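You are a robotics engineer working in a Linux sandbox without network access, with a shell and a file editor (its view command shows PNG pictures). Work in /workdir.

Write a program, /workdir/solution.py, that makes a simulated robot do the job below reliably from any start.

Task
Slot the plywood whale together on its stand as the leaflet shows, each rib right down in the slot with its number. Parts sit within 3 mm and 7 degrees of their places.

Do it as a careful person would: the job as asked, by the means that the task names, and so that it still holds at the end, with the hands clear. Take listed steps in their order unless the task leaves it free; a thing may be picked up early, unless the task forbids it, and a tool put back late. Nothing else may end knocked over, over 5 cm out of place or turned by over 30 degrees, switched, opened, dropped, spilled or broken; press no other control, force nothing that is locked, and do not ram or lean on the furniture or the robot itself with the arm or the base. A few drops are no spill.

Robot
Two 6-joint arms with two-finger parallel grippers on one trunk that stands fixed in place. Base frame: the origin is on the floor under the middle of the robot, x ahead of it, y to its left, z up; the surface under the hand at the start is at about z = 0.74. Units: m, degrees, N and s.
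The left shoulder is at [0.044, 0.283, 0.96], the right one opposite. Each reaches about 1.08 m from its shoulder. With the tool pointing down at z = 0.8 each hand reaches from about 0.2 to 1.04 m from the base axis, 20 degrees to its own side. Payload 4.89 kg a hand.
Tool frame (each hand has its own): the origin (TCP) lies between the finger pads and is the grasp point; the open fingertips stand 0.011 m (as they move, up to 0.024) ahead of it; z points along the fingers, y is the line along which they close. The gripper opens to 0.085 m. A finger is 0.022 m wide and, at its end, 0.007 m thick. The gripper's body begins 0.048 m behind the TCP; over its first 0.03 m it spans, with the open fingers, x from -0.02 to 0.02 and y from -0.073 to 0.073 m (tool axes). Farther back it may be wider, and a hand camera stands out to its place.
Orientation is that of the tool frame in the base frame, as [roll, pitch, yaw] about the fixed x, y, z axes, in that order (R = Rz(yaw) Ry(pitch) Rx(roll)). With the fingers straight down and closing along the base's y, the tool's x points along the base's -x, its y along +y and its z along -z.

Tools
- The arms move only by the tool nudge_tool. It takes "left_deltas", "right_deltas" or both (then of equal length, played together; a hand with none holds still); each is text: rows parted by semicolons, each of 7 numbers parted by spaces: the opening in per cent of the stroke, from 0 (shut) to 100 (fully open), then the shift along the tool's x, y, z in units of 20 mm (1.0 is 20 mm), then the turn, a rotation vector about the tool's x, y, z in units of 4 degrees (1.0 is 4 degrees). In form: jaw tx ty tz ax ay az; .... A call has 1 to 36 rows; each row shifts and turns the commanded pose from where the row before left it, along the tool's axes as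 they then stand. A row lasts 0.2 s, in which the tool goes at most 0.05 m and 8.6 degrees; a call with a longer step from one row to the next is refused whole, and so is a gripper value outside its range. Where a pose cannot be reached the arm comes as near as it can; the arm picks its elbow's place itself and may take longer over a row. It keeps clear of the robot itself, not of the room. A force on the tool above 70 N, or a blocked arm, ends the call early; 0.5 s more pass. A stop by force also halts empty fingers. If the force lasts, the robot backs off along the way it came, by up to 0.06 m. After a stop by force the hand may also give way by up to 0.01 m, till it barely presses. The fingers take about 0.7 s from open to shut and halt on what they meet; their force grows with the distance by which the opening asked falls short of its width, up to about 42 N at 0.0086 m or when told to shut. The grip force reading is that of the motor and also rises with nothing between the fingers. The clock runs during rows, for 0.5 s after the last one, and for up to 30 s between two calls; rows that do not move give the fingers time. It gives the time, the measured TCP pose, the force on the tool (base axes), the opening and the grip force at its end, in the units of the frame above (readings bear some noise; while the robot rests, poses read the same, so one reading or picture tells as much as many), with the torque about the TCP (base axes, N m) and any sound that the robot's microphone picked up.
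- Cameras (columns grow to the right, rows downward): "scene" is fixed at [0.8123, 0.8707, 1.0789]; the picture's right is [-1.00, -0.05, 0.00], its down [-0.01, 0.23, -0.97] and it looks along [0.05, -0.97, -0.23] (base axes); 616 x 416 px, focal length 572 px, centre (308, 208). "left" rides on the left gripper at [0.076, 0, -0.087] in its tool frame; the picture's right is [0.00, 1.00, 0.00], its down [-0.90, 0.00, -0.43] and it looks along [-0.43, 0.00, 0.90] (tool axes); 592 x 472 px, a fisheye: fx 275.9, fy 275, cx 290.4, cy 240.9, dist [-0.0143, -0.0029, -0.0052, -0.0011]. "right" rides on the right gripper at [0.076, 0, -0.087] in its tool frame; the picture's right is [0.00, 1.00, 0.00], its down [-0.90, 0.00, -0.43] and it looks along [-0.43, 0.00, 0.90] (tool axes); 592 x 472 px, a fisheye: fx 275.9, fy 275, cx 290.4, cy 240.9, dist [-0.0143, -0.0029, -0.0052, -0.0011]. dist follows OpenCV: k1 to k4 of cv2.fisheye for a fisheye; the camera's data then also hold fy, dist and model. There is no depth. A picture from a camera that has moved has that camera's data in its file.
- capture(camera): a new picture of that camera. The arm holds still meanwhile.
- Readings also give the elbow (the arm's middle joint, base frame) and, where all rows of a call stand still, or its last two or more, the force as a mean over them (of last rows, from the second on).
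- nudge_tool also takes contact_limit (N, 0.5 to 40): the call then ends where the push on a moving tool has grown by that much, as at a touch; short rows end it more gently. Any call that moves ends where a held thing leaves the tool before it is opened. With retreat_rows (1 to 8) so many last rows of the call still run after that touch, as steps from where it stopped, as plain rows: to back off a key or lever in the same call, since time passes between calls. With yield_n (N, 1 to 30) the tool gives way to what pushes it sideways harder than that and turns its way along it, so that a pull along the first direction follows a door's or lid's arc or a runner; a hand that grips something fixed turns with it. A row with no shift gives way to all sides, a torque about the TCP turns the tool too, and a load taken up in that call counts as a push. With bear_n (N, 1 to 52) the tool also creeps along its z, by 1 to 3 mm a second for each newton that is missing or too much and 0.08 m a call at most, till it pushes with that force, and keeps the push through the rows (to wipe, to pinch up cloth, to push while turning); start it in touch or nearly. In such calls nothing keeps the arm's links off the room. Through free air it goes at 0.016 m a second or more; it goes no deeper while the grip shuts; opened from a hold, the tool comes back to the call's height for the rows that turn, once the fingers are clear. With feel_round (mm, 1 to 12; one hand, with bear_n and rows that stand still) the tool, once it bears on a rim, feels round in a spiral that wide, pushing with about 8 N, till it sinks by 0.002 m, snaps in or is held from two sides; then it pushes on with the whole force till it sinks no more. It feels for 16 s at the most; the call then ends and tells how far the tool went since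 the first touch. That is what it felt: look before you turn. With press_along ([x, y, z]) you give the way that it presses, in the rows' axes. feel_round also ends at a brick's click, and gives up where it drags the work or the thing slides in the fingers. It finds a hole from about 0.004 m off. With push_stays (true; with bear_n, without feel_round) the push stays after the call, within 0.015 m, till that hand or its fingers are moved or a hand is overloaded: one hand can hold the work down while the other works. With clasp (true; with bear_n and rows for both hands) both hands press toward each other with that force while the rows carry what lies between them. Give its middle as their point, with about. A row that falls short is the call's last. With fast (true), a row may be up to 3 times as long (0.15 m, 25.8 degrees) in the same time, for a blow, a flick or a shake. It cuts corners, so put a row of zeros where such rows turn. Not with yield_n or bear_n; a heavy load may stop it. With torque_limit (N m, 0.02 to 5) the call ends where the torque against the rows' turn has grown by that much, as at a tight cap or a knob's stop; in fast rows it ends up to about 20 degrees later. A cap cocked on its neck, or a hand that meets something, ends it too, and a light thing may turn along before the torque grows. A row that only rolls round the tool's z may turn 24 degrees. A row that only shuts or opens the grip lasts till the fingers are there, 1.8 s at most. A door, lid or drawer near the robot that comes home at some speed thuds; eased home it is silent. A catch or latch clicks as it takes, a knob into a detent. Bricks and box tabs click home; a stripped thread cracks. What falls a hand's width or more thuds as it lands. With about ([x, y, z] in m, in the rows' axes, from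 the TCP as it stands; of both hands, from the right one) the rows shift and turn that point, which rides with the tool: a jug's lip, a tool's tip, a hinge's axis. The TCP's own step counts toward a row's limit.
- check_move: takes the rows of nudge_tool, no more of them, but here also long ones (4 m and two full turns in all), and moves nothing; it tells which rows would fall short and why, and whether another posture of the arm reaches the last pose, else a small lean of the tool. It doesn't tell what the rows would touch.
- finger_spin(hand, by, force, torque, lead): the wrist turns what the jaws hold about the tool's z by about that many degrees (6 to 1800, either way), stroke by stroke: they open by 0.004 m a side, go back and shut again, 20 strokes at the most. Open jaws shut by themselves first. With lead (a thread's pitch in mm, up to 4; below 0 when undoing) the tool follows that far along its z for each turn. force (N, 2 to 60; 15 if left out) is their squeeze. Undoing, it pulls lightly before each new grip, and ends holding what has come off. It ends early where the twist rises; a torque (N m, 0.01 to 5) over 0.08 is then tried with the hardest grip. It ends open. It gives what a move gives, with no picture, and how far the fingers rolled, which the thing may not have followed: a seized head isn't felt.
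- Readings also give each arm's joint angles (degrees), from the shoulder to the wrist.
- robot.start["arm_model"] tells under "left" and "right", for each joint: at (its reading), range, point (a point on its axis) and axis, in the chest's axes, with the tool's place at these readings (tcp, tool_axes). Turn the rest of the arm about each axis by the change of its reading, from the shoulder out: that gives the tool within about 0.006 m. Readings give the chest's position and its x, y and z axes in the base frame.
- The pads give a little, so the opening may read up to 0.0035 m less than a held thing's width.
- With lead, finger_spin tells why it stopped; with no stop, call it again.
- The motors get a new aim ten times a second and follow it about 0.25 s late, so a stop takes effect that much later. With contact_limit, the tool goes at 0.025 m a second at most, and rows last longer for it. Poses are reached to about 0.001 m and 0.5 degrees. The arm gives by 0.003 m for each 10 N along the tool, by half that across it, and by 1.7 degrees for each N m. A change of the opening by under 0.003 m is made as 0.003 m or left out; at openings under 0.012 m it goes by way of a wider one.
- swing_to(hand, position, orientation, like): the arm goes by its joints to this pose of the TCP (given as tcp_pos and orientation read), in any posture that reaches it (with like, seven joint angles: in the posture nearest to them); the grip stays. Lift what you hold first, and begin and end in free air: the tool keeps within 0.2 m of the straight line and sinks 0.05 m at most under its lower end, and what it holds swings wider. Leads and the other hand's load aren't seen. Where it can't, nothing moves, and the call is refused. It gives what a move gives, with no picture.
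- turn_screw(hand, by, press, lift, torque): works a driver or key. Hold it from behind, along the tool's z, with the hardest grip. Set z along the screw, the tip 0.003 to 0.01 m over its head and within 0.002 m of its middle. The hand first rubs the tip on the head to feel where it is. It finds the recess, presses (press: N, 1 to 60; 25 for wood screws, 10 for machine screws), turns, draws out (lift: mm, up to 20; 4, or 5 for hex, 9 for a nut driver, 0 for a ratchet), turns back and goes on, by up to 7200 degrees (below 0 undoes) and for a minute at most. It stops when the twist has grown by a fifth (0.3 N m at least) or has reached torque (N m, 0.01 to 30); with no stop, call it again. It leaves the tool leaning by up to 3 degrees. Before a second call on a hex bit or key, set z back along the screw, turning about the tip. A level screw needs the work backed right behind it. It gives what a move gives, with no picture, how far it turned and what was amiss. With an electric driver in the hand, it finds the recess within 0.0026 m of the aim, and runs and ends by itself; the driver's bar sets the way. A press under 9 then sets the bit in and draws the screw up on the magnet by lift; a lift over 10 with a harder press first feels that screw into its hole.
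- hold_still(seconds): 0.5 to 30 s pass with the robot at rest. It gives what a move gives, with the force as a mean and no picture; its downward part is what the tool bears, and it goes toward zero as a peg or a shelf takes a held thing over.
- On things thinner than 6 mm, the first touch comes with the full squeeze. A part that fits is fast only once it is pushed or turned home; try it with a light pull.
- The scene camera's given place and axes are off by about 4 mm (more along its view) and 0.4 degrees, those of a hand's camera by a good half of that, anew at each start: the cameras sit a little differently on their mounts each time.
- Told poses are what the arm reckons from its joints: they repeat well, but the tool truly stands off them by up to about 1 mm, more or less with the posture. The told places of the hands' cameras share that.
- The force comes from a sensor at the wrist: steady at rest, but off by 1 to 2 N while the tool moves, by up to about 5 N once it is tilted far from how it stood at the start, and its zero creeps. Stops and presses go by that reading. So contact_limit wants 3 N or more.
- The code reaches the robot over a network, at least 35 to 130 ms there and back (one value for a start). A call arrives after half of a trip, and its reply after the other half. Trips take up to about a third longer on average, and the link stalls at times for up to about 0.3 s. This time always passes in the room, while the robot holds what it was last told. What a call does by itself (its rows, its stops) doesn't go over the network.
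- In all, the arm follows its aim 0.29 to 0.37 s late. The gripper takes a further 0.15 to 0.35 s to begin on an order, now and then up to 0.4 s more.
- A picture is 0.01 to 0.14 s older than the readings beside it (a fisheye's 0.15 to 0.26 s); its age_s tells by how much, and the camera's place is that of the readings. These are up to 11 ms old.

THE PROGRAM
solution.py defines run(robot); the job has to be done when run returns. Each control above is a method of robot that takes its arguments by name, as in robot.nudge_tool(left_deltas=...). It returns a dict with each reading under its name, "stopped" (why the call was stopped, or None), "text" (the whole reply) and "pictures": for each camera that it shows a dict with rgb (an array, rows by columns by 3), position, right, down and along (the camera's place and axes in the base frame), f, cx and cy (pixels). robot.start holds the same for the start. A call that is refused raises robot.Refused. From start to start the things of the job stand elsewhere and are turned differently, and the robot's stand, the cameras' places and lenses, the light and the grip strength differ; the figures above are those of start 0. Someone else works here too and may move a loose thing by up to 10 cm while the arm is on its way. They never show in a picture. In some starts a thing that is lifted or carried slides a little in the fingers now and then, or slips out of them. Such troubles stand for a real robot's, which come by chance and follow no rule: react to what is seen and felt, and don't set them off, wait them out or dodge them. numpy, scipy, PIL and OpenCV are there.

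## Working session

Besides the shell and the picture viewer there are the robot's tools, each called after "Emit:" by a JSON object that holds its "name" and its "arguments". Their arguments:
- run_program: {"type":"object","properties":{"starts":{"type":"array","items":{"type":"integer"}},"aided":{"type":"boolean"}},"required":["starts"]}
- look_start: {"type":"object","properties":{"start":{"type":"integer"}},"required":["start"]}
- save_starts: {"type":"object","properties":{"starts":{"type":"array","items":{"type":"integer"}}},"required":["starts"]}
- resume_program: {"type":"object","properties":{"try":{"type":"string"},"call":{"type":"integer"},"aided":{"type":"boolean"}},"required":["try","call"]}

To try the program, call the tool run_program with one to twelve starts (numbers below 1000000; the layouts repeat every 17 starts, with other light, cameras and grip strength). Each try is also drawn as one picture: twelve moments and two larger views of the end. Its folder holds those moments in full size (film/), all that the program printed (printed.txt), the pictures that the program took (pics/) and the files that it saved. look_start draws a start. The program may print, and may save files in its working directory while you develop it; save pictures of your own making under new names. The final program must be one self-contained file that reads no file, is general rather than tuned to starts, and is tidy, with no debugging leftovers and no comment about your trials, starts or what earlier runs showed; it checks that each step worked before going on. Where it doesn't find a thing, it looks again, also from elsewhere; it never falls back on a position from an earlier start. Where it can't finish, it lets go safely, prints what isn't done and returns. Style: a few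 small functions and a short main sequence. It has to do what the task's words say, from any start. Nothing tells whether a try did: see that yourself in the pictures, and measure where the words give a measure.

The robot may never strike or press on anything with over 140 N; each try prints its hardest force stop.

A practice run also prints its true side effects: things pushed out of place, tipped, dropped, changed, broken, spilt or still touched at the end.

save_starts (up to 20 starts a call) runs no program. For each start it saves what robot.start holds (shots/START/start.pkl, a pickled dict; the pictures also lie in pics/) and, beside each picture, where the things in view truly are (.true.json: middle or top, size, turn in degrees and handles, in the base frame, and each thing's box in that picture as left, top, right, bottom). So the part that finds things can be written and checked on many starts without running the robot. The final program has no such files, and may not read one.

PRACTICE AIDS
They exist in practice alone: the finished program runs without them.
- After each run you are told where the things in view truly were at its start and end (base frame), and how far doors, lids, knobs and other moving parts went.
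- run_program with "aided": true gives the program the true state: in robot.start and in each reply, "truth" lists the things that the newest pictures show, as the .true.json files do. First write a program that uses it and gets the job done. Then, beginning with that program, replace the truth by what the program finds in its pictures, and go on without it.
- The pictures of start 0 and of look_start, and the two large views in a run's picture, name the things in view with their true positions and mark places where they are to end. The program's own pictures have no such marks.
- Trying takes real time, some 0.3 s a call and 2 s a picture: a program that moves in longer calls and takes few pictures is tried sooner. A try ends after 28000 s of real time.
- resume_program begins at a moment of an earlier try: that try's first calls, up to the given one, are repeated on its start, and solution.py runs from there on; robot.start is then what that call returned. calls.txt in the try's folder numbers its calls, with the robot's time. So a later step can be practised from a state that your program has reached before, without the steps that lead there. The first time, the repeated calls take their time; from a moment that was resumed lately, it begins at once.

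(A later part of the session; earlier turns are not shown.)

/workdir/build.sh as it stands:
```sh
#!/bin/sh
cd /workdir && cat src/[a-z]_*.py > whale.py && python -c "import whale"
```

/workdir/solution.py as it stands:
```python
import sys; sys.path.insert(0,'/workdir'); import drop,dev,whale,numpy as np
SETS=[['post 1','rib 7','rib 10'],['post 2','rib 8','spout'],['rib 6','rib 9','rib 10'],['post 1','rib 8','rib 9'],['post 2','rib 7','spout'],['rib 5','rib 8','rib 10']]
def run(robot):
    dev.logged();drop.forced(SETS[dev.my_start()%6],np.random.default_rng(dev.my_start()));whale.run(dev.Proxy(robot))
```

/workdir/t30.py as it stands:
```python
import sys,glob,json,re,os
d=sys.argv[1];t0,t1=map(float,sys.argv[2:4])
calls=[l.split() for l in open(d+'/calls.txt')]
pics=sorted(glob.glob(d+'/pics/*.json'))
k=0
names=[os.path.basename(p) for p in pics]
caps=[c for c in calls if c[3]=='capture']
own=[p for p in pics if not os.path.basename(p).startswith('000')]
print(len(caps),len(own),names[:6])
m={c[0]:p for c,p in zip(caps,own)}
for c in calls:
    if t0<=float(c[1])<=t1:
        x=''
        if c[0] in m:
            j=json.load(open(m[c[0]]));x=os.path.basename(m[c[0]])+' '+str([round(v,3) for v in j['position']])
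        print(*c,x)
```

```bash
cd /workdir; ./build.sh && cp whale.py solution.py && mkdir -p old/c10c && cp -r src whale.py old/c10c/; python -m pyflakes solution.py 2>/dev/null
```

```text
(no output)
```

Emit:
{"name": "run_program", "arguments": {"starts": [226,227,228,229,230]}}

```text
start 226: the program ran to its end; ended at 1493 s after 633 calls; force stops 0; side effects: none; picture: runs/060_start226/film.png
truly, at the start (base frame, m): whale stand middle [0.832, 0.028, 0.752], turned -90.0 degrees; forked post middle [0.695, 0.374, 0.788], turned -4.0 degrees; forked post middle [0.641, -0.294, 0.788], turned -4.0 degrees; whale spine middle [0.953, 0.056, 0.798], turned -87.0 degrees; whale rib middle [0.842, 0.339, 0.793], turned -4.0 degrees; whale rib middle [0.784, -0.393, 0.791], turned -4.0 degrees; whale rib middle [0.717, -0.29, 0.788], turned -4.0 degrees; whale rib middle [0.76, 0.245, 0.785], turned -4.0 degrees; whale rib middle [0.792, -0.286, 0.782], turned -4.0 degrees; whale rib middle [0.834, 0.231, 0.778], turned -4.0 degrees; whale rib middle [0.709, -0.395, 0.775], turned -4.0 degrees; whale rib middle [0.768, 0.35, 0.771], turned -4.0 degrees; whale rib middle [0.635, -0.384, 0.768], turned -4.0 degrees; whale rib middle [0.689, 0.301, 0.764], turned -4.0 degrees; water spout middle [0.684, 0.234, 0.779], turned -4.0 degrees; tail fluke middle [0.887, -0.349, 0.757], turned 4.0 degrees
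truly, at the end (base frame, m): whale stand middle [0.832, 0.028, 0.752], turned -90.0 degrees; forked post middle [0.832, 0.118, 0.792], turned -90.0 degrees; forked post middle [0.832, -0.064, 0.792], turned -90.0 degrees; whale spine middle [0.832, 0.011, 0.849], turned -90.0 degrees; whale rib middle [0.832, 0.131, 0.839], turned -91.0 degrees; whale rib middle [0.832, 0.105, 0.838], turned 90.0 degrees; whale rib middle [0.832, 0.079, 0.835], turned 90.0 degrees; whale rib middle [0.832, 0.053, 0.832], turned 90.0 degrees; whale rib middle [0.832, 0.027, 0.829], turned -90.0 degrees; whale rib middle [0.832, 0.001, 0.828], turned 90.0 degrees; whale rib middle [0.832, -0.025, 0.828], turned -90.0 degrees; whale rib middle [0.832, -0.051, 0.831], turned 90.0 degrees; whale rib middle [0.832, -0.077, 0.835], turned -90.0 degrees; whale rib middle [0.832, -0.103, 0.842], turned 90.0 degrees; water spout middle [0.832, 0.159, 0.886], turned -90.0 degrees; tail fluke middle [0.831, -0.167, 0.893], turned -90.0 degrees
post 1: it has slipped out of the fingers
The whale is slotted together.

start 227: the program ran to its end; ended at 1306 s after 557 calls; force stops 0; side effects: none; picture: runs/060_start227/film.png
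truly, at the start (base frame, m): whale stand middle [0.778, -0.079, 0.752], turned -78.0 degrees; forked post middle [0.672, 0.261, 0.788], turned 1.0 degrees; forked post middle [0.7, -0.33, 0.788], turned -27.0 degrees; whale spine middle [0.95, -0.025, 0.798], turned -84.0 degrees; whale rib middle [0.822, 0.239, 0.793], turned 1.0 degrees; whale rib middle [0.794, -0.476, 0.791], turned -27.0 degrees; whale rib middle [0.771, -0.355, 0.788], turned -27.0 degrees; whale rib middle [0.748, 0.138, 0.785], turned 1.0 degrees; whale rib middle [0.842, -0.38, 0.782], turned -27.0 degrees; whale rib middle [0.823, 0.131, 0.778], turned 1.0 degrees; whale rib middle [0.724, -0.448, 0.775], turned -27.0 degrees; whale rib middle [0.747, 0.244, 0.771], turned 1.0 degrees; whale rib middle [0.659, -0.41, 0.768], turned -27.0 degrees; whale rib middle [0.672, 0.188, 0.764], turned 1.0 degrees; water spout middle [0.673, 0.121, 0.779], turned 1.0 degrees; tail fluke middle [0.928, -0.36, 0.757], turned -2.0 degrees
truly, at the end (base frame, m): whale stand middle [0.779, -0.079, 0.752], turned -78.0 degrees; forked post middle [0.76, 0.009, 0.792], turned -78.0 degrees; forked post middle [0.798, -0.168, 0.792], turned -78.0 degrees; whale spine middle [0.782, -0.095, 0.849], turned -78.0 degrees; whale rib middle [0.757, 0.022, 0.839], turned -78.0 degrees; whale rib middle [0.762, -0.003, 0.838], turned 102.0 degrees; whale rib middle [0.768, -0.029, 0.835], turned -78.0 degrees; whale rib middle [0.774, -0.054, 0.832], turned 102.0 degrees; whale rib middle [0.779, -0.08, 0.829], turned -78.0 degrees; whale rib middle [0.784, -0.105, 0.828], turned 101.0 degrees; whale rib middle [0.79, -0.13, 0.828], turned -78.0 degrees; whale rib middle [0.795, -0.156, 0.831], turned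 102.0 degrees; whale rib middle [0.801, -0.181, 0.835], turned -78.0 degrees; whale rib middle [0.806, -0.207, 0.842], turned -78.0 degrees; water spout middle [0.751, 0.049, 0.886], turned -78.0 degrees; tail fluke middle [0.82, -0.269, 0.893], turned -78.0 degrees
The whale is slotted together.

start 228: the program ran to its end; ended at 2337 s after 923 calls; force stops 0; side effects: none; picture: runs/060_start228/film.png
truly, at the start (base frame, m): whale stand middle [0.743, -0.017, 0.752], turned -70.0 degrees; forked post middle [0.724, 0.348, 0.788], turned 5.0 degrees; forked post middle [0.69, -0.255, 0.788], turned -13.0 degrees; whale spine middle [0.944, 0.077, 0.798], turned -93.0 degrees; whale rib middle [0.876, 0.338, 0.793], turned 5.0 degrees; whale rib middle [0.817, -0.374, 0.791], turned -13.0 degrees; whale rib middle [0.765, -0.262, 0.788], turned -13.0 degrees; whale rib middle [0.81, 0.232, 0.785], turned 5.0 degrees; whale rib middle [0.841, -0.269, 0.782], turned -13.0 degrees; whale rib middle [0.885, 0.231, 0.778], turned 5.0 degrees; whale rib middle [0.742, -0.365, 0.775], turned -13.0 degrees; whale rib middle [0.801, 0.337, 0.771], turned 5.0 degrees; whale rib middle [0.67, -0.343, 0.768], turned -13.0 degrees; whale rib middle [0.731, 0.275, 0.764], turned 5.0 degrees; water spout middle [0.737, 0.208, 0.779], turned 5.0 degrees; tail fluke middle [0.957, -0.358, 0.757], turned -24.0 degrees
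truly, at the end (base frame, m): whale stand middle [0.768, 0.006, 0.752], turned -47.0 degrees; forked post middle [0.702, 0.07, 0.796], turned -39.0 degrees; forked post middle [0.827, -0.062, 0.794], turned -46.0 degrees; whale spine middle [0.751, -0.033, 0.836], turned -38.0 degrees; whale rib middle [0.659, 0.042, 0.816], turned -37.0 degrees; whale rib middle [0.684, 0.032, 0.816], turned 142.0 degrees; whale rib middle [0.706, 0.017, 0.819], turned -38.0 degrees; whale rib middle [0.729, 0.004, 0.822], turned 142.0 degrees; whale rib middle [0.75, -0.011, 0.825], turned -38.0 degrees; whale rib middle [0.771, -0.025, 0.828], turned -38.0 degrees; whale rib middle [0.791, -0.042, 0.833], turned -38.0 degrees; whale rib middle [0.81, -0.059, 0.838], turned 142.0 degrees; whale rib middle [0.827, -0.078, 0.844], turned -38.0 degrees; whale rib middle [1.116, 0.089, 0.743], turned -9.0 degrees; water spout middle [0.737, 0.208, 0.779], turned 5.0 degrees; tail fluke middle [0.957, -0.358, 0.757], turned -24.0 degrees
rib 10: it did not go in
rib 10: it has slipped out of the fingers
rib 10: it or its seat is nowhere to be seen
Stopped: the rib 10 could not be fitted
Not done: post 1, post 2, spine, rib 1, rib 2, rib 3, rib 4, rib 5, rib 6, rib 7, rib 8, rib 9, rib 10, spout, fluke

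start 229: the program ran to its end; ended at 1351 s after 577 calls; force stops 0; side effects: none; picture: runs/060_start229/film.png
truly, at the start (base frame, m): whale stand middle [0.844, 0.052, 0.752], turned -97.0 degrees; forked post middle [0.691, 0.381, 0.788], turned 13.0 degrees; forked post middle [0.729, -0.195, 0.788], turned -16.0 degrees; whale spine middle [0.977, 0.092, 0.798], turned -96.0 degrees; whale rib middle [0.842, 0.392, 0.793], turned 13.0 degrees; whale rib middle [0.848, -0.322, 0.791], turned -16.0 degrees; whale rib middle [0.803, -0.207, 0.788], turned -16.0 degrees; whale rib middle [0.791, 0.278, 0.785], turned 13.0 degrees; whale rib middle [0.878, -0.218, 0.782], turned -16.0 degrees; whale rib middle [0.866, 0.287, 0.778], turned 13.0 degrees; whale rib middle [0.774, -0.307, 0.775], turned -16.0 degrees; whale rib middle [0.768, 0.381, 0.771], turned 13.0 degrees; whale rib middle [0.703, -0.281, 0.768], turned -16.0 degrees; whale rib middle [0.707, 0.31, 0.764], turned 13.0 degrees; water spout middle [0.722, 0.245, 0.779], turned 13.0 degrees; tail fluke middle [1.018, -0.212, 0.757], turned -6.0 degrees
truly, at the end (base frame, m): whale stand middle [0.844, 0.052, 0.752], turned -97.0 degrees; forked post middle [0.855, 0.143, 0.792], turned -97.0 degrees; forked post middle [0.833, -0.038, 0.792], turned -97.0 degrees; whale spine middle [0.842, 0.037, 0.849], turned -97.0 degrees; whale rib middle [0.856, 0.156, 0.839], turned -97.0 degrees; whale rib middle [0.853, 0.13, 0.838], turned 83.0 degrees; whale rib middle [0.85, 0.104, 0.835], turned -97.0 degrees; whale rib middle [0.848, 0.078, 0.832], turned 83.0 degrees; whale rib middle [0.844, 0.052, 0.829], turned -96.0 degrees; whale rib middle [0.841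, 0.027, 0.828], turned 84.0 degrees; whale rib middle [0.838, 0.001, 0.828], turned -97.0 degrees; whale rib middle [0.835, -0.025, 0.831], turned 83.0 degrees; whale rib middle [0.832, -0.051, 0.835], turned -98.0 degrees; whale rib middle [0.829, -0.077, 0.842], turned 83.0 degrees; water spout middle [0.86, 0.183, 0.886], turned -97.0 degrees; tail fluke middle [0.821, -0.14, 0.893], turned -97.0 degrees
The whale is slotted together.

start 230: the program ran to its end; ended at 1431 s after 616 calls; force stops 0; side effects: none; picture: runs/060_start230/film.png
truly, at the start (base frame, m): whale stand middle [0.758, 0.006, 0.752], turned -71.0 degrees; forked post middle [0.694, 0.377, 0.788], turned -8.0 degrees; forked post middle [0.72, -0.237, 0.788], turned -4.0 degrees; whale spine middle [0.966, 0.01, 0.798], turned -87.0 degrees; whale rib middle [0.839, 0.333, 0.793], turned -8.0 degrees; whale rib middle [0.863, -0.336, 0.791], turned -4.0 degrees; whale rib middle [0.795, -0.233, 0.788], turned -4.0 degrees; whale rib middle [0.751, 0.244, 0.785], turned -8.0 degrees; whale rib middle [0.871, -0.228, 0.782], turned -4.0 degrees; whale rib middle [0.824, 0.226, 0.778], turned -8.0 degrees; whale rib middle [0.788, -0.337, 0.775], turned -4.0 degrees; whale rib middle [0.766, 0.348, 0.771], turned -8.0 degrees; whale rib middle [0.714, -0.327, 0.768], turned -4.0 degrees; whale rib middle [0.684, 0.305, 0.764], turned -8.0 degrees; water spout middle [0.674, 0.239, 0.779], turned -8.0 degrees; tail fluke middle [0.984, -0.318, 0.757], turned 1.0 degrees
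truly, at the end (base frame, m): whale stand middle [0.754, 0.005, 0.752], turned -70.0 degrees; forked post middle [0.723, 0.09, 0.792], turned -70.0 degrees; forked post middle [0.785, -0.081, 0.792], turned -70.0 degrees; whale spine middle [0.759, -0.01, 0.849], turned -70.0 degrees; whale rib middle [0.718, 0.102, 0.839], turned -70.0 degrees; whale rib middle [0.727, 0.078, 0.838], turned 110.0 degrees; whale rib middle [0.736, 0.054, 0.835], turned -70.0 degrees; whale rib middle [0.745, 0.029, 0.832], turned 111.0 degrees; whale rib middle [0.754, 0.005, 0.829], turned -70.0 degrees; whale rib middle [0.763, -0.02, 0.828], turned -70.0 degrees; whale rib middle [0.772, -0.044, 0.828], turned -70.0 degrees; whale rib middle [0.781, -0.069, 0.831], turned 110.0 degrees; whale rib middle [0.79, -0.093, 0.835], turned -69.0 degrees; whale rib middle [0.799, -0.117, 0.842], turned 110.0 degrees; water spout middle [0.708, 0.129, 0.886], turned -70.0 degrees; tail fluke middle [0.821, -0.177, 0.893], turned -70.0 degrees
post 1: the stand is not where it was
The whale is slotted together.
```

```bash
cd /workdir; cmp whale.py solution.py && echo same; cat runs/060_start228/printed.txt; ls runs/060_start228/film; python t30.py runs/060_start228 1000 1260 | awk '{printf "%s ", $0; if (NR%2==0) print ""}' | cut -c1-200
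```

```text
same
rib 10: it did not go in
rib 10: it has slipped out of the fingers
rib 10: it or its seat is nowhere to be seen
Stopped: the rib 10 could not be fitted
Not done: post 1, post 2, spine, rib 1, rib 2, rib 3, rib 4, rib 5, rib 6, rib 7, rib 8, rib 9, rib 10, spout, fluke
00_0s.png
01_43s.png
02_147s.png
03_226s.png
04_337s.png
05_528s.png
06_740s.png
07_1183s.png
08_1400s.png
09_1637s.png
10_2028s.png
11_2337s.png
322 322 ['000_left.json', '000_right.json', '000_scene.json', '003_left.json', '006_left.json', '008_left.json'] 414 1003.3 s nudge_tool  
415 1003.4 s capture 460_right.json [0.657, -0.403, 0.918] 416 1004.7 s nudge_tool  
417 1005.9 s nudge_tool  418 1007.1 s nudge_tool  
419 1009.7 s nudge_tool  420 1011.3 s nudge_tool  
421 1013.1 s nudge_tool  422 1024.6 s nudge_tool  
423 1026.2 s nudge_tool  424 1031.0 s nudge_tool  
425 1031.1 s capture 471_left.json [0.646, 0.043, 0.933] 426 1031.2 s capture 472_right.json [0.724, -0.137, 1.024] 
427 1034.2 s nudge_tool  428 1034.3 s capture 474_left.json [0.646, 0.043, 0.933] 
429 1034.4 s capture 475_right.json [0.724, -0.137, 0.982] 430 1036.4 s nudge_tool  
431 1038.2 s nudge_tool  432 1041.1 s nudge_tool  
433 1042.5 s nudge_tool  434 1044.5 s nudge_tool  
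435 1045.8 s nudge_tool  436 1047.8 s nudge_tool  
437 1049.2 s nudge_tool  438 1050.5 s nudge_tool  
439 1051.9 s nudge_tool  440 1053.4 s nudge_tool  
441 1054.8 s nudge_tool  442 1056.2 s nudge_tool  
443 1057.1 s nudge_tool  444 1059.5 s nudge_tool  
445 1059.6 s capture 491_left.json [0.646, 0.043, 0.933] 446 1059.7 s capture 492_right.json [0.708, -0.143, 1.027] 
447 1064.7 s nudge_tool  448 1070.0 s nudge_tool  
449 1070.2 s capture 495_left.json [0.622, 0.265, 0.897] 450 1104.0 s nudge_tool  
451 1104.1 s capture 498_left.json [0.723, 0.389, 0.892] 452 1105.4 s nudge_tool  
453 1107.5 s nudge_tool  454 1109.1 s nudge_tool  
455 1110.9 s nudge_tool  456 1122.2 s nudge_tool  
457 1125.8 s nudge_tool  458 1130.2 s nudge_tool  
459 1130.3 s capture 506_right.json [0.786, -0.384, 0.952] 460 1130.4 s capture 507_left.json [0.684, -0.177, 1.015] 
461 1133.5 s nudge_tool  462 1133.6 s capture 509_right.json [0.785, -0.384, 0.952] 
463 1133.7 s capture 510_left.json [0.684, -0.178, 0.973] 464 1136.8 s nudge_tool  
465 1138.0 s nudge_tool  466 1139.2 s nudge_tool  
467 1140.4 s nudge_tool  468 1141.9 s nudge_tool  
469 1142.7 s nudge_tool  470 1143.9 s nudge_tool  
471 1144.9 s nudge_tool  472 1149.2 s nudge_tool  
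473 1183.1 s nudge_tool  474 1184.1 s nudge_tool  
475 1185.5 s nudge_tool  476 1187.5 s nudge_tool  
477 1191.0 s nudge_tool  478 1191.1 s capture 526_left.json [0.532, 0.299, 1.044] 
479 1193.8 s nudge_tool  480 1193.9 s capture 528_left.json [0.763, 0.267, 1.055] 
481 1196.5 s nudge_tool  482 1196.6 s capture 530_left.json [0.647, 0.122, 1.052] 
483 1200.7 s nudge_tool  484 1203.2 s nudge_tool  
485 1203.3 s capture 533_right.json [0.532, -0.301, 1.044] 486 1206.0 s nudge_tool  
487 1206.1 s capture 535_right.json [0.764, -0.268, 1.056] 488 1208.7 s nudge_tool  
489 1208.9 s capture 537_right.json [0.648, -0.123, 1.052] 490 1218.9 s nudge_tool  
491 1219.0 s capture 539_right.json [0.724, -0.159, 0.929] 492 1222.8 s nudge_tool  
493 1222.9 s capture 541_right.json [0.689, 0.015, 0.993] 494 1225.7 s nudge_tool  
495 1225.8 s capture 543_right.json [0.646, 0.124, 0.948] 496 1230.8 s nudge_tool  
497 1235.3 s nudge_tool  498 1235.4 s capture 546_left.json [0.657, 0.112, 0.962] 
499 1238.1 s nudge_tool  500 1238.2 s capture 548_left.json [0.69, 0.016, 0.994] 
501 1242.1 s nudge_tool  502 1242.2 s capture 550_left.json [0.588, -0.08, 0.913] 
503 1259.2 s nudge_tool  
```

View /workdir/runs/060_start228/film.png

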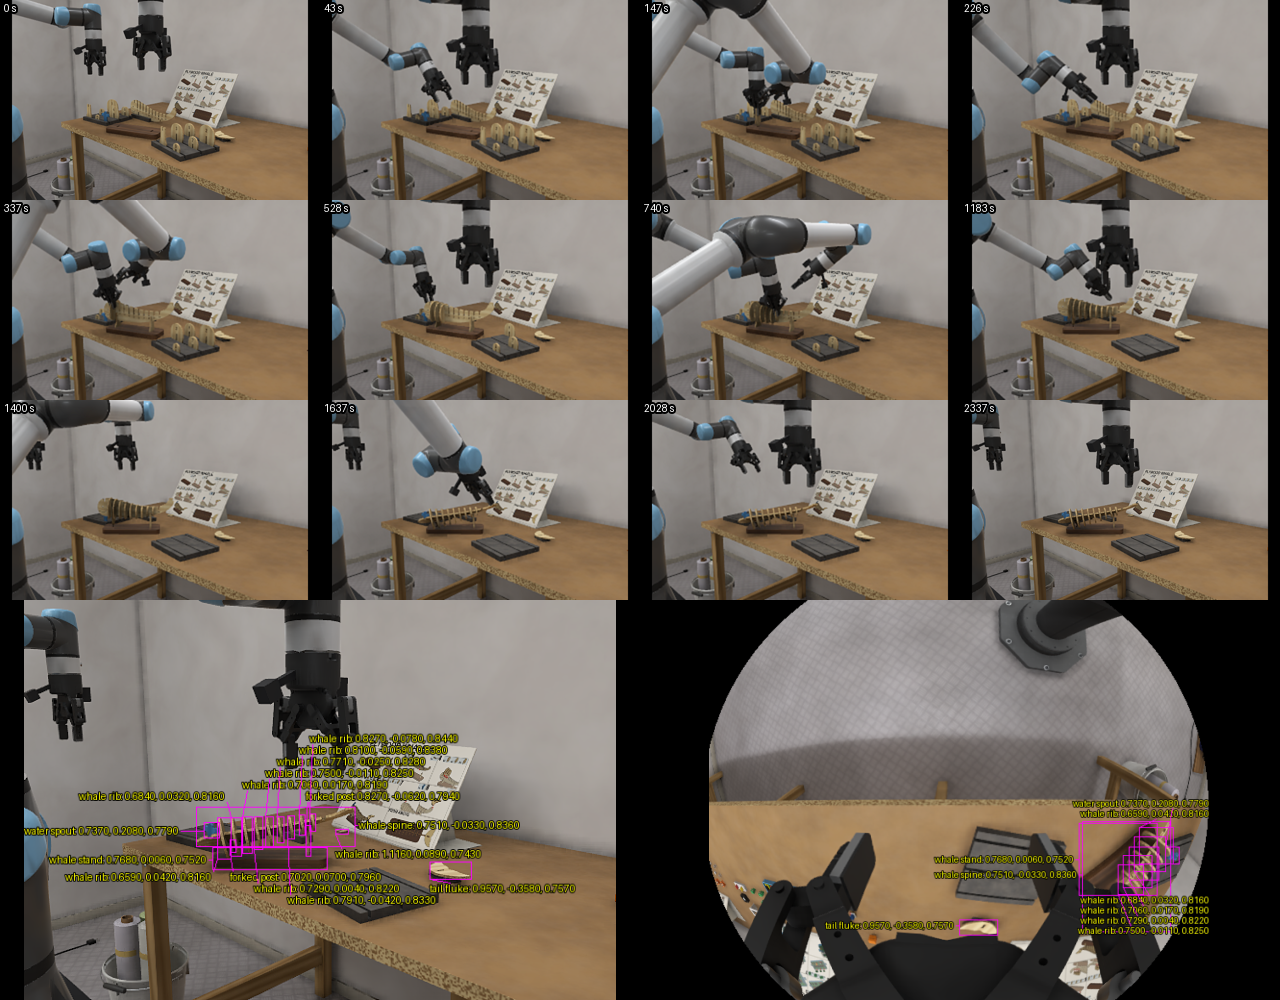

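```bash
cd /workdir && ls && ls runs/060_start228 runs/060_start228/film && cat runs/060_start228/printed.txt | tail -30 && sed -n 450,490p runs/060_start228/calls.txt | cut -c1-260
```

```text
__pycache__
ang.py
ba.py
body.py
build.sh
cache_grips_1.pkl
cache_grips_3.pkl
cal4.pkl
cal_008.pkl
cal_011.pkl
cal_038_start100.pkl
cal_038_start101.pkl
cal_038_start102.pkl
cal_038_start103.pkl
cal_038_start105.pkl
cal_038_start107.pkl
cal_038_start108.pkl
cal_038_start109.pkl
cal_042_start110.pkl
cal_042_start111.pkl
cal_042_start112.pkl
cal_042_start113.pkl
cal_045_start114.pkl
cal_045_start115.pkl
cal_045_start116.pkl
cal_045_start117.pkl
cal_045_start118.pkl
cal_045_start119.pkl
cal_045_start120.pkl
cal_045_start121.pkl
cal_045_start123.pkl
cal_045_start130.pkl
cal_s18.pkl
cal_s19.pkl
cal_s20.pkl
cal_s21.pkl
cal_s22.pkl
cal_s23.pkl
cal_s24.pkl
cal_s25.pkl
col.py
core.py
det.py
dev.py
drop.py
e1.py
e2.py
e3.py
e4.py
e5.py
e6.py
ed.py
ev.py
fall.py
fit.py
full.py
fx.py
kin.py
leaf.py
m.py
models.py
mot.py
o1.txt
o2.txt
old
ov.py
ov2.py
pics
q1.txt
q2.txt
q3.txt
reach.py
reach2.py
rect.py
ref.py
rep.py
res.py
rig.py
runs
shape.py
shape2.py
shots
slides.py
solution.py
spine.pkl
src
start0
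t1.py
t10.py
t11.py
t12.py
t13.py
t14.py
t15.py
t16.py
t17.py
t17b.py
t18.py
t19.py
t2.py
t20.py
t21.py
t22.py
t23.py
t24.py
t3.py
t30.py
t31.py
t32.py
t33.py
t4.py
t5.py
t6.py
t7.py
t8.py
t9.py
top.py
tr.py
v
whale.py
runs/060_start228:
calls.txt
film
film.png
pics
printed.txt
solution.py

runs/060_start228/film:
00_0s.png
01_43s.png
02_147s.png
03_226s.png
04_337s.png
05_528s.png
06_740s.png
07_1183s.png
08_1400s.png
09_1637s.png
10_2028s.png
11_2337s.png
rib 10: it did not go in
rib 10: it has slipped out of the fingers
rib 10: it or its seat is nowhere to be seen
Stopped: the rib 10 could not be fitted
Not done: post 1, post 2, spine, rib 1, rib 2, rib 3, rib 4, rib 5, rib 6, rib 7, rib 8, rib 9, rib 10, spout, fluke
450 1104.0 s nudge_tool
451 1104.1 s capture
452 1105.4 s nudge_tool
453 1107.5 s nudge_tool
454 1109.1 s nudge_tool
455 1110.9 s nudge_tool
456 1122.2 s nudge_tool
457 1125.8 s nudge_tool
458 1130.2 s nudge_tool
459 1130.3 s capture
460 1130.4 s capture
461 1133.5 s nudge_tool
462 1133.6 s capture
463 1133.7 s capture
464 1136.8 s nudge_tool
465 1138.0 s nudge_tool
466 1139.2 s nudge_tool
467 1140.4 s nudge_tool
468 1141.9 s nudge_tool
469 1142.7 s nudge_tool
470 1143.9 s nudge_tool
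471 1144.9 s nudge_tool
472 1149.2 s nudge_tool
473 1183.1 s nudge_tool
474 1184.1 s nudge_tool
475 1185.5 s nudge_tool
476 1187.5 s nudge_tool
477 1191.0 s nudge_tool
478 1191.1 s capture
479 1193.8 s nudge_tool
480 1193.9 s capture
481 1196.5 s nudge_tool
482 1196.6 s capture
483 1200.7 s nudge_tool
484 1203.2 s nudge_tool
485 1203.3 s capture
486 1206.0 s nudge_tool
487 1206.1 s capture
488 1208.7 s nudge_tool
489 1208.9 s capture
490 1218.9 s nudge_tool
```

```bash
cd /workdir && cat src/g_*.py
```

```text
# ---------------------------------------------------------------- picking

SEEN = 0.45
FINGERTIPS = np.array([[0, 0, 20 * MM]])
SLIDE = np.array([10, 0, 10, 0, 12, 0])


def steer(arm, goal, points=FINGERTIPS, tolerance=0.8):
    """Bring the tool to a pose, correcting till these points of the tool frame are there within tolerance mm."""
    for _ in range(5):
        there, here = apply(goal, points), apply(arm.pose, points)
        twist = Rotation.from_matrix(goal[:3, :3] @ arm.pose[:3, :3].T).as_rotvec(degrees=True)
        if norm((there - here)[:, :2], axis=1).max() < tolerance * MM and near(arm.pose, goal, 1.5, 0.7):
            return
        twist *= abs(twist) > (0.35, 0.35, 0.15 if len(points) > 1 else 0.35)
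        step = shift(*(there - here).mean(0) / MM) @ about(here.mean(0), turn(*twist))
        if arm.move(step @ arm.aim, stride=8, rest=1):
            raise Trouble(f"the {arm.name} hand was held up")


def confirm(bench, views, things, spans=WIDE, slip=None):
    """Measure things anew. The first may have slipped by about so much; if one has gone, nothing changes."""
    before = {thing: thing.local for thing in bench.scene}
    bench.track(views, things, spans)
    for wider in (1, 2.5) if slip is not None else ():
        if find_slipped(bench, views, things[0], slip * wider):
            bench.track(views, things, FINE)
        if match(views, things[0], bench.scene) > GOOD:
            break
    for thing in things:
        if match(views, thing, bench.scene) < SEEN:
            for other, local in before.items():
                other.local = local
            raise Missing(f"the {thing.name} is not where it was")


def open_side(bench, part, distance):
    """The azimuth and elevation from which to look at a part: at its face, unless much more shows from elsewhere."""
    facing = heading(part.pose[:3, 2] * np.sign(part.pose[0, 2])) if abs(part.pose[2, 2]) < 0.7 else 0
    rim, others = apply(part.pose, part.plate.points), [thing.shape for thing in bench.scene if thing is not part]

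    def shown(side):
        eye = part.middle - (turn(z=side[0]) @ turn(y=side[1]))[:3, 0] * distance * MM
        return np.mean(~hidden(eye, rim, others, 5 * MM)) * (2 if side == (facing, 50) else 1)

    return max([(facing, 50), (facing, 80), (facing - 60, 60), (facing + 60, 60)], key=shown)


def look_over(bench, part):
    """Measure a part before it is taken. Gives the pictures."""
    if part.base in bench.arms:
        giver = part.base
        views = [bench.view_of(giver.other, part.middle, 35 * giver.sign, 35, 250), giver.look()]
        confirm(bench, views, [part], slip=SLIDE)
        return views
    arm, distance = bench.left if part.pose[1, 3] > 0 else bench.right, 150 + 900 * part.plate.radius
    bench.park(arm.other)
    views = [bench.view_of(arm, part.middle, *open_side(bench, part, distance), distance)]
    confirm(bench, views, [part])
    return views


def grasp(arm, pose, width):
    """Go in along the fingers and close them. Tells if they hold something of this width."""
    start = arm.aim
    arm.move(pose @ inv(arm.pose) @ start, stride=8, contact_limit=8)
    if near(arm.pose, pose, 4, 2):
        steer(arm, pose)
        opening = arm.jaw
        arm.set_jaw(0)
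        arm.holds = abs(arm.width - width) < 3.5 + width / 10
        if arm.holds:
            return True
        arm.set_jaw(opening)
    arm.move(start, stride=8)
    return False


def release(arm, part, base, play):
    """Leave the part on a new base, open the fingers a little and draw them back."""
    part.put(base, inv(base.pose) @ part.pose, play)
    arm.holds = False
    arm.set_jaw(min(arm.width + 8, STROKE))
    back = next((mm for mm in (55, 45, 35) if arm.spare_reach(arm.aim @ shift(z=-mm)) > 3), 25)
    arm.move(arm.aim @ shift(z=-back), stride=10)
    arm.jaw = STROKE


def pick(bench, part):
    """Take the part from where it stands or lies, or out of the other hand."""
    views, handed = look_over(bench, part), part.base in bench.arms
    if not (grip := choose_grip(bench, part) or choose_grip(bench, part, final=False)):
        part.tried.clear()
        raise Trouble("there is no grip within reach")
    arm, hold, take, width = grip
    part.tried.append(part.pose @ take)
    if not handed:
        bench.park(arm.other)
    arm.jaw = min(width + WIDER, STROKE)
    backs = [take @ shift(z=-mm) for mm in range(20, 120, 4)]
    before = next((back for back in backs if gap(hand_shapes(back, 0), [(part.plate, np.eye(4))]) > 15), backs[-1])
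    bench.travel(arm, part.pose @ before)
    close = arm.look()
    confirm(bench, [*views, close], [part], FINE)
    if len(seen_edges(close, part, bench.scene)[0]) > 40 and match([close], part, bench.scene) < SEEN / 1.5:
        raise Missing("it has been moved")
    steer(arm, part.pose @ before)
    if not grasp(arm, part.pose @ take, width):
        raise Trouble("the fingers did not get hold of it")
    if handed:
        release(arm.other, part, arm, IN_HAND)
    part.home, part.tried = part.home or copy.copy(part), []
    part.put(arm, inv(hold), IN_HAND if abs(arm.width - width) < 3 else ASTRAY)
    lift = LIFT if bench.room(arm, shift(z=LIFT) @ arm.pose) > -1 else 4
    if arm.move(shift(z=lift) @ arm.aim, stride=6):
        raise Trouble("it did not come up")
    bench.park(arm.other)


# ---------------------------------------------------------------- changing the grip

def lower(arm, part, seat, height):
    """Lower the part by feel to this height over a pose. Tells if it got there."""
    while (start := height_over(seat, part)) > height + 0.8:
        arm.move(shift(z=height - start - 0.5) @ arm.aim, stride=2, contact_limit=5)
        if height_over(seat, part) > start - 0.7:
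            return False
    return True


def height_over(seat, part):
    return (part.pose[2, 3] - seat[2, 3]) / MM


def rack_places(bench, part):
    """Places on a rack: lying flat and as nearly as may be the way round that the part is to sit, or as it is held."""
    racks = sorted((rack for rack in bench.racks if rack.known), key=lambda rack: norm(rack.middle - part.middle))
    yaw = heading(part.seat.pose[:3, 1]) - 90 if part.seat.known else 0
    flat = turn(z=yaw) @ (FLIP if part.pose[2, 2] < 0 else np.eye(4))
    spots = np.array([(x, 14, z) for x in (0, -45, 45) for z in (0, -50, 50)]) * MM
    for pose, spot, twist, rack in itertools.product((flat, part.pose), spots, (0, 20, -20, 45, -45, 90, -90), racks):
        points = apply(turn(z=twist) @ pose, part.plate.points)
        step = apply(rack.pose, spot) - [*points[:, :2].mean(0), points[:, 2].min()]
        yield Thing("place", None, rack, inv(rack.pose) @ shift(*step / MM) @ turn(z=twist) @ pose)


def put_down(bench, part, places):
    """Set the part down by feel at the first of the places that the hand can get to."""
    arm, others = part.base, [thing.shape for thing in bench.scene if thing is not part]
    for place in places:
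        over = shift(z=LIFT) @ place.pose @ inv(part.local)
        if (arm.spare_reach(shift(z=20) @ over) > 10 and clear_at(arm, over, arm.width + 8, others, 15)
                and bench.route(arm, shift(z=20) @ over)):
            bench.travel(arm, shift(z=20) @ over)
            steer(arm, over)
            lower(arm, part, place.pose, 0)
            release(arm, part, place.base, ASTRAY)
            part.put(place.base, place.local, place.play if place is part.home else ASTRAY)
            return
    raise Trouble("there is no place to put it down")


def hold_out(bench, part):
    """Turn the part so that the other hand can take it from above with a firm grip. Tells if there is such a way."""
    arm, now = part.base, part.base.pose
    turns = [turn(z=-yaw * arm.sign) @ turn(y=lean) @ SIDEWAYS for yaw in (60, 35, 85, 10) for lean in (30, 0, -30)]
    if part is bench.fluke:
        turns = [turn(x=lean * arm.sign) @ turn(z=yaw) for lean in (20, 0) for yaw in range(0, 360, 20)]
    for turned, face, height in itertools.product(turns, (np.eye(4), FLIP), (930, 980)):
        goal = shift(700, 120 * arm.sign, height) @ turned @ face @ shift(*-part.plate.centre / MM) @ inv(part.local)
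        if goal[2, 2] < 0.05 and goal[1, 2] * arm.sign < 0.1 and arm.spare_reach(goal) > 10 and bench.route(arm, goal):
            arm.local = goal
            grip, arm.local = choose_grip(bench, part), now
            if grip:
                bench.travel(arm, goal)
                return True
    return False


def regrip(bench, part):
    """Take the part anew: out of this hand with the other one, or else from a rack."""
    if part.play is not IN_HAND:
        with contextlib.suppress(Trouble):
            look_over(bench, part)
    bench.park(part.base.other)
    if (part is bench.fluke and part.base.width > 10) or not hold_out(bench, part):
        put_down(bench, part, rack_places(bench, part))
    pick(bench, part)


def seating_pose(bench, part):
    """The tool's pose with the part, as it is now held, in its seat."""
    poses = [end @ inv(part.local) for end in ends(bench, part)]
    return min(poses, key=lambda pose: (part.base.spare_reach(pose) < 0, norm(swing_and_yaw(pose))))


def is_held_right(bench, part):
    """If the grip is one in which the part can be pushed well into its seat."""
    arm, pose, entry = part.base, seating_pose(bench, part), entry_height(bench, part)
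    firm = np.trace(abs(part.local[:3, :3])) > 2.97 if part is bench.fluke else abs(part.local[1, 2]) > 0.95
    others = [thing.shape for thing in bench.scene if thing is not part]
    return (firm and part.play is IN_HAND and arm.spare_reach(shift(z=entry + 5) @ pose) > 0
            and clear_at(arm, shift(z=entry * 0.4) @ pose, arm.width + 7, others, 0))


# ---------------------------------------------------------------- slotting in

SWEEPS = [(1, 0), (-1, 0), (1, 1), (-1, -1), (-1, 1.6), (1, -1.6)]


def seat_of(bench, part):
    """The part's seat, the way round that the part now is."""
    return min(ends(bench, part), key=lambda end: norm(offset(end, part.pose)[3:]))


def joints(bench, part):
    """The points of the part that meet its supports first."""
    if part is bench.spine:
        return np.array([[-POST_AT * MM, 0, 0], [POST_AT * MM, 0, 0]])
    return np.array([[0, 0 if part is bench.fluke else part.plate.low[1], 0]])


def joint_heights(bench, part):
    points = joints(bench, part)
    return (apply(part.pose, points) - apply(seat_of(bench, part), points))[:, 2] / MM


def safe_push(bench, part):
    """The force in N that the part may be pressed with: pressing beyond the posts would tip the whale."""
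    overhang = abs((inv(bench.stand.pose) @ part.seat.pose)[0, 3]) / MM - POST_AT
    return 250 / max(overhang, 10)


def watch(bench, arm, part):
    """A picture of the part's face and its seat."""
    own = -45 * arm.sign
    facing = (heading(part.seat.pose[:3, 1 if part is bench.fluke else 2]) - own + 90) % 180 - 90 + own
    point = part.seat.pose[:3, 3] + [0, 0, 0.03]
    return bench.view_of(arm, point, facing + np.clip(own - facing, -20, 20), 30, 200 + 600 * part.plate.radius)


def bear_down(arm, force, aside=(0, 0, 0), rest=5, **options):
    """Press straight down with this force, while moving aside by so many mm."""
    down = (-arm.pose[2, :3]).tolist()
    arm.move(shift(*aside) @ arm.aim, stride=0.5, rest=rest, bear_n=force, press_along=down, **options)
    arm.aim = arm.pose


def press(arm, depth, most):
    """Push down in short steps till the tool stops sinking about depth mm lower, then ease off."""
    slack, weight = arm.aim[2, 3] - arm.pose[2, 3], arm.force[2]
    bottom, last = arm.pose[2, 3] - depth * MM, np.inf
    while arm.force[2] - weight < most:
        height = (arm.pose[2, 3] - bottom) / MM
        if height < -1 or height < 1.2 and last - height < 0.25:
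            break
        last = height
        if arm.move(shift(z=-2.5) @ arm.aim, stride=2.5, rest=2):
            break
    arm.move(shift(z=(arm.pose[2, 3] + slack - arm.aim[2, 3]) / MM) @ arm.aim, stride=5)


@contextlib.contextmanager
def fingers_over(bench, arm, part, joint):
    """Hold the fingertips just over the top of the part at one of its joints; they straddle the fluke's tenon."""
    rim, middle = apply(part.pose, part.plate.points), apply(part.pose, joint)
    top = shift(*middle[:2] / MM, rim[norm((rim - middle)[:, :2], axis=1) < 9 * MM, 2].max() / MM + 6)
    arm.jaw = 24 if part is bench.fluke else 0
    for tilt, yaw in itertools.product((0, 20, -20, 40, -40), (90, 0, 180)):
        tips = top @ turn(z=heading(bench.stand.pose[:3, 0]) + yaw) @ turn(y=tilt) @ DOWN
        pose = tips @ shift(11 * np.sign(tilt), 0, -tip_ahead(arm.jaw))
        over = shift(z=45) @ pose
        if arm.spare_reach(shift(z=60) @ pose) > 5 and bench.room(arm, pose) > 1 and bench.route(arm, over):
            break
    else:
        raise Trouble(f"the {arm.name} hand cannot get at the {part.name}")
    bench.travel(arm, over)
    arm.move(pose, stride=10, rest=1)
    try:
        yield
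    finally:
        arm.move(shift(z=60) @ arm.aim, stride=10, rest=1)
        arm.aim, arm.jaw = arm.pose, STROKE


@contextlib.contextmanager
def steadied(bench, arm, part, force):
    """Bear on the whale's other end with this arm, if pressing on the part with such a force could tip it."""
    if safe_push(bench, part) >= force:
        yield
        return
    with fingers_over(bench, arm, bench.ribs[8 if part is bench.spout else 2], np.zeros(3)):
        bear_down(arm, 20, push_stays=True)
        yield


def sweep(arm, part, seat, entry):
    """Draw the fluke across its tenon under a light push till it drops on, trying either way and a little turned."""
    for way, twist in SWEEPS:
        across = seat[:3, 0] * way
        start = shift(*3 * across) @ shift(z=entry + 3) @ seat @ turn(z=twist)
        steer(arm, start @ inv(part.local), apply(part.local, np.zeros((1, 3))), 0.45)
        bear_down(arm, 4, rest=8)
        top = height_over(seat, part)
        if top < entry - 3:
            part.play = ASTRAY
            arm.move(shift(z=entry + 20 - top) @ arm.aim, stride=4, rest=1)
            raise Trouble("it gives way in the fingers")
        for _ in range(8):
            bear_down(arm, 4, -1.5 * across, rest=1)
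            if height_over(seat, part) < top - 2:
                bear_down(arm, 4, seat[:3, 0] * -offset(seat, part.pose)[0], rest=4)
                bear_down(arm, 10, rest=8)
                break
        if height_over(seat, part) < entry - 8:
            return
        arm.move(shift(z=entry + 5 - height_over(seat, part)) @ arm.aim, stride=3, rest=1)


def insert(bench, arm, part, force):
    """Slot the part in from just over its seat, or else lift it clear again. Tells if it was pressed down too.

    The hand does not press where it lacks the room, nor from beyond a post, which would lever the spine up.
    """
    seat, entry = seat_of(bench, part), entry_height(bench, part)
    others = [thing.shape for thing in bench.scene if thing is not part]
    short = next((mm for mm in range(entry // 2)
                  if clear_at(arm, shift(z=mm) @ seat @ inv(part.local), arm.width + 7, others, 1)), entry // 2)
    presses = not short and abs(inv(part.local)[0, 3]) < POST_AT * MM
    if part is bench.fluke:
        sweep(arm, part, seat, entry)
    else:
        steer(arm, shift(z=entry + 2) @ seat @ inv(part.local), apply(part.local, joints(bench, part)), 0.45)
        if not lower(arm, part, seat, entry - 7) and part in bench.posts:
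            bear_down(arm, 6, feel_round=3)
    if height_over(seat, part) < entry - 6:
        lower(arm, part, seat, max(short + 1, 4))
        if presses:
            press(arm, height_over(seat, part), force)
    if height_over(seat, part) > entry - 9:
        arm.move(shift(z=entry + 8 - height_over(seat, part)) @ arm.aim, stride=4, rest=1)
        raise Trouble("it did not go in")
    return presses


def push_down(bench, arm, part, force):
    """Press on the top of the part. Tells if the fingers went as low as they do on a seated one."""
    seat, heights, left = seat_of(bench, part), joint_heights(bench, part), 0
    for k in np.argsort(-heights):
        with fingers_over(bench, arm, part, joints(bench, part)[k]):
            bottom = arm.pose[2, 3] / MM - 6 - heights[k]
            press(arm, 6 + heights[k], force)
            left = max(left, abs(arm.pose[2, 3] / MM - bottom))
    part.local = inv(part.seat.pose) @ (seat if left < 1.5 else shift(z=left - heights.max()) @ part.pose)
    return left < 1.5


def carry(bench, arm, part):
    """Bring the part over its seat, with room under it if the arm reaches that high."""
    seated, entry = seating_pose(bench, part), entry_height(bench, part)
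    hovers = [shift(z=entry + mm) @ seated for mm in (46, 38, 30, 22, 15, 8)]
    hover = next((hover for hover in hovers if arm.spare_reach(hover) > 5), hovers[-1])
    if bench.room(arm, arm.pose) < MARGIN and norm((hover - arm.pose)[:2, 3]) < 15 * MM:
        steer(arm, hover, tolerance=3)
    else:
        bench.travel(arm, hover)


def place(bench, part):
    """Put the part in its seat. Gives pictures of it there."""
    arm, things = part.base, [part, *bench.supports(part)]
    carry(bench, arm, part)
    confirm(bench, [watch(bench, arm.other, part), arm.look()], things, slip=SLIDE)
    if not is_held_right(bench, part):
        raise Trouble("it has slid in the fingers")
    steer(arm, shift(z=entry_height(bench, part) + 5) @ seating_pose(bench, part), tolerance=3)
    confirm(bench, [arm.other.look(), arm.look()], things, FINE, SLIDE)
    force = 15 if part is bench.fluke else safe_push(bench, part)
    with steadied(bench, arm.other, part, force):
        pressed = insert(bench, arm, part, force)
        release(arm, part, part.seat, IN_SEAT)
        if not pressed:
            push_down(bench, arm, part, force)
    return [watch(bench, arm.other, part) if part is bench.fluke else arm.other.look(), arm.look()]


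def is_seated(bench, part):
    return (part.known and part.base is part.seat and joint_heights(bench, part).max() < 2
            and near(part.pose, shift(z=-1) @ seat_of(bench, part), 3, 5))


def is_down(bench, views, part):
    """If the pictures show the part right down in its seat."""
    confirm(bench, views, [part, *bench.supports(part)], FINE, np.r_[8 * part.seat.pose[2, :3], 1, 1, 1])
    return is_seated(bench, part) and match(views, part, bench.scene) > SURE


def push_home(bench, part):
    """Push firmly on a part that stands too high. Tells if it went right down; if not, it counts as astray."""
    arm, force = bench.left if part.pose[1, 3] > 0 else bench.right, max(safe_push(bench, part), 18)
    bench.park(arm.other)
    with steadied(bench, arm.other, part, force):
        part.play = IN_SEAT if push_down(bench, arm, part, force) else ASTRAY
    return part.play is IN_SEAT


# ---------------------------------------------------------------- the job

def pair_posts(bench):
    """Give each post the socket on its own side."""
    left, right = bench.posts
    if left.known and left.pose[1, 3] < 0:
        left.seat, right.seat = right.seat, left.seat


def is_located(part):
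    return part.known and part.seat.known


def advance(bench, part):
    """Take the next step with the part. Tells if it is right down in its seat."""
    if not is_located(part):
        raise Missing("it or its seat is nowhere to be seen")
    if part.base is None and near(part.pose, seat_of(bench, part), 6, 6):
        part.put(part.seat, inv(part.seat.pose) @ part.pose, IN_SEAT)
    if part.base is part.seat:
        views = [watch(bench, arm, part) for arm in bench.arms]
    elif part.base not in bench.arms:
        return pick(bench, part)
    elif not is_held_right(bench, part):
        return regrip(bench, part)
    else:
        views = place(bench, part)
    return is_down(bench, views, part) or (pick if part.play is ASTRAY else push_home)(bench, part)


def withdraw(bench, arm):
    """Put down what the hand still holds, and take the hand clear."""
    if part := bench.load(arm):
        homes = [part.home] if part.home.base and part.home.known else []
        put_down(bench, part, [*homes, *rack_places(bench, part)])
    bench.park(arm)


def recover(bench, part, trouble):
    """Feel if the hand still holds the part, and look round if something has gone from its place.

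    A part with which the same thing goes wrong three times running is put down, to begin afresh.
    """
    print(f"{part.name}: {trouble}")
    part.troubles.append(str(trouble))
    if (arm := part.base) in bench.arms:
        arm.move(rest=1)
        if isinstance(trouble, Dropped) or arm.width < 3:
            release(arm, part, bench.stand, ASTRAY)
            part.forget()
            part.base = None
        bench.park(arm.other)
        if part.troubles[-3:] == [str(trouble)] * 3:
            part.troubles.clear()
            withdraw(bench, arm)
    if isinstance(trouble, Missing) or not part.known:
        survey(bench)


def fit_in(bench, part):
    """Get one part right down in its seat, from wherever it is, and see that it is."""
    for _ in range(18):
        lost = not is_located(part)
        try:
            if advance(bench, part):
                return
        except Trouble as trouble:
            with contextlib.suppress(Trouble):
                recover(bench, part, trouble)
        if lost and not is_located(part):
            break
    raise Trouble(f"the {part.name} could not be fitted")


def inspect(bench):
    """The parts that pictures of the whole whale do not show right down in their seats."""
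    views = look_round(bench, bench.spine.middle, [(0, 0.05, -50, 35, 330), (0, 0.05, 10, 45, 300)])
    bench.track(views, bench.parts, FINE)
    return [part for part in bench.parts if not is_seated(bench, part) or match(views, part, bench.scene) < SEEN]


def run(robot):
    bench = Bench(robot)
    doubtful = bench.parts
    try:
        survey(bench)
        pair_posts(bench)
        for _ in range(3):
            for part in doubtful:
                fit_in(bench, part)
            if not (doubtful := inspect(bench)):
                break
    except (Trouble, robot.Refused) as trouble:
        print("Stopped:", trouble)
    for arm in bench.arms:
        with contextlib.suppress(Trouble, robot.Refused):
            withdraw(bench, arm)
    undone = [part.name for part in bench.parts if not is_seated(bench, part)]
    print("Not done: " + ", ".join(undone) if undone else "The whale is slotted together.")
```

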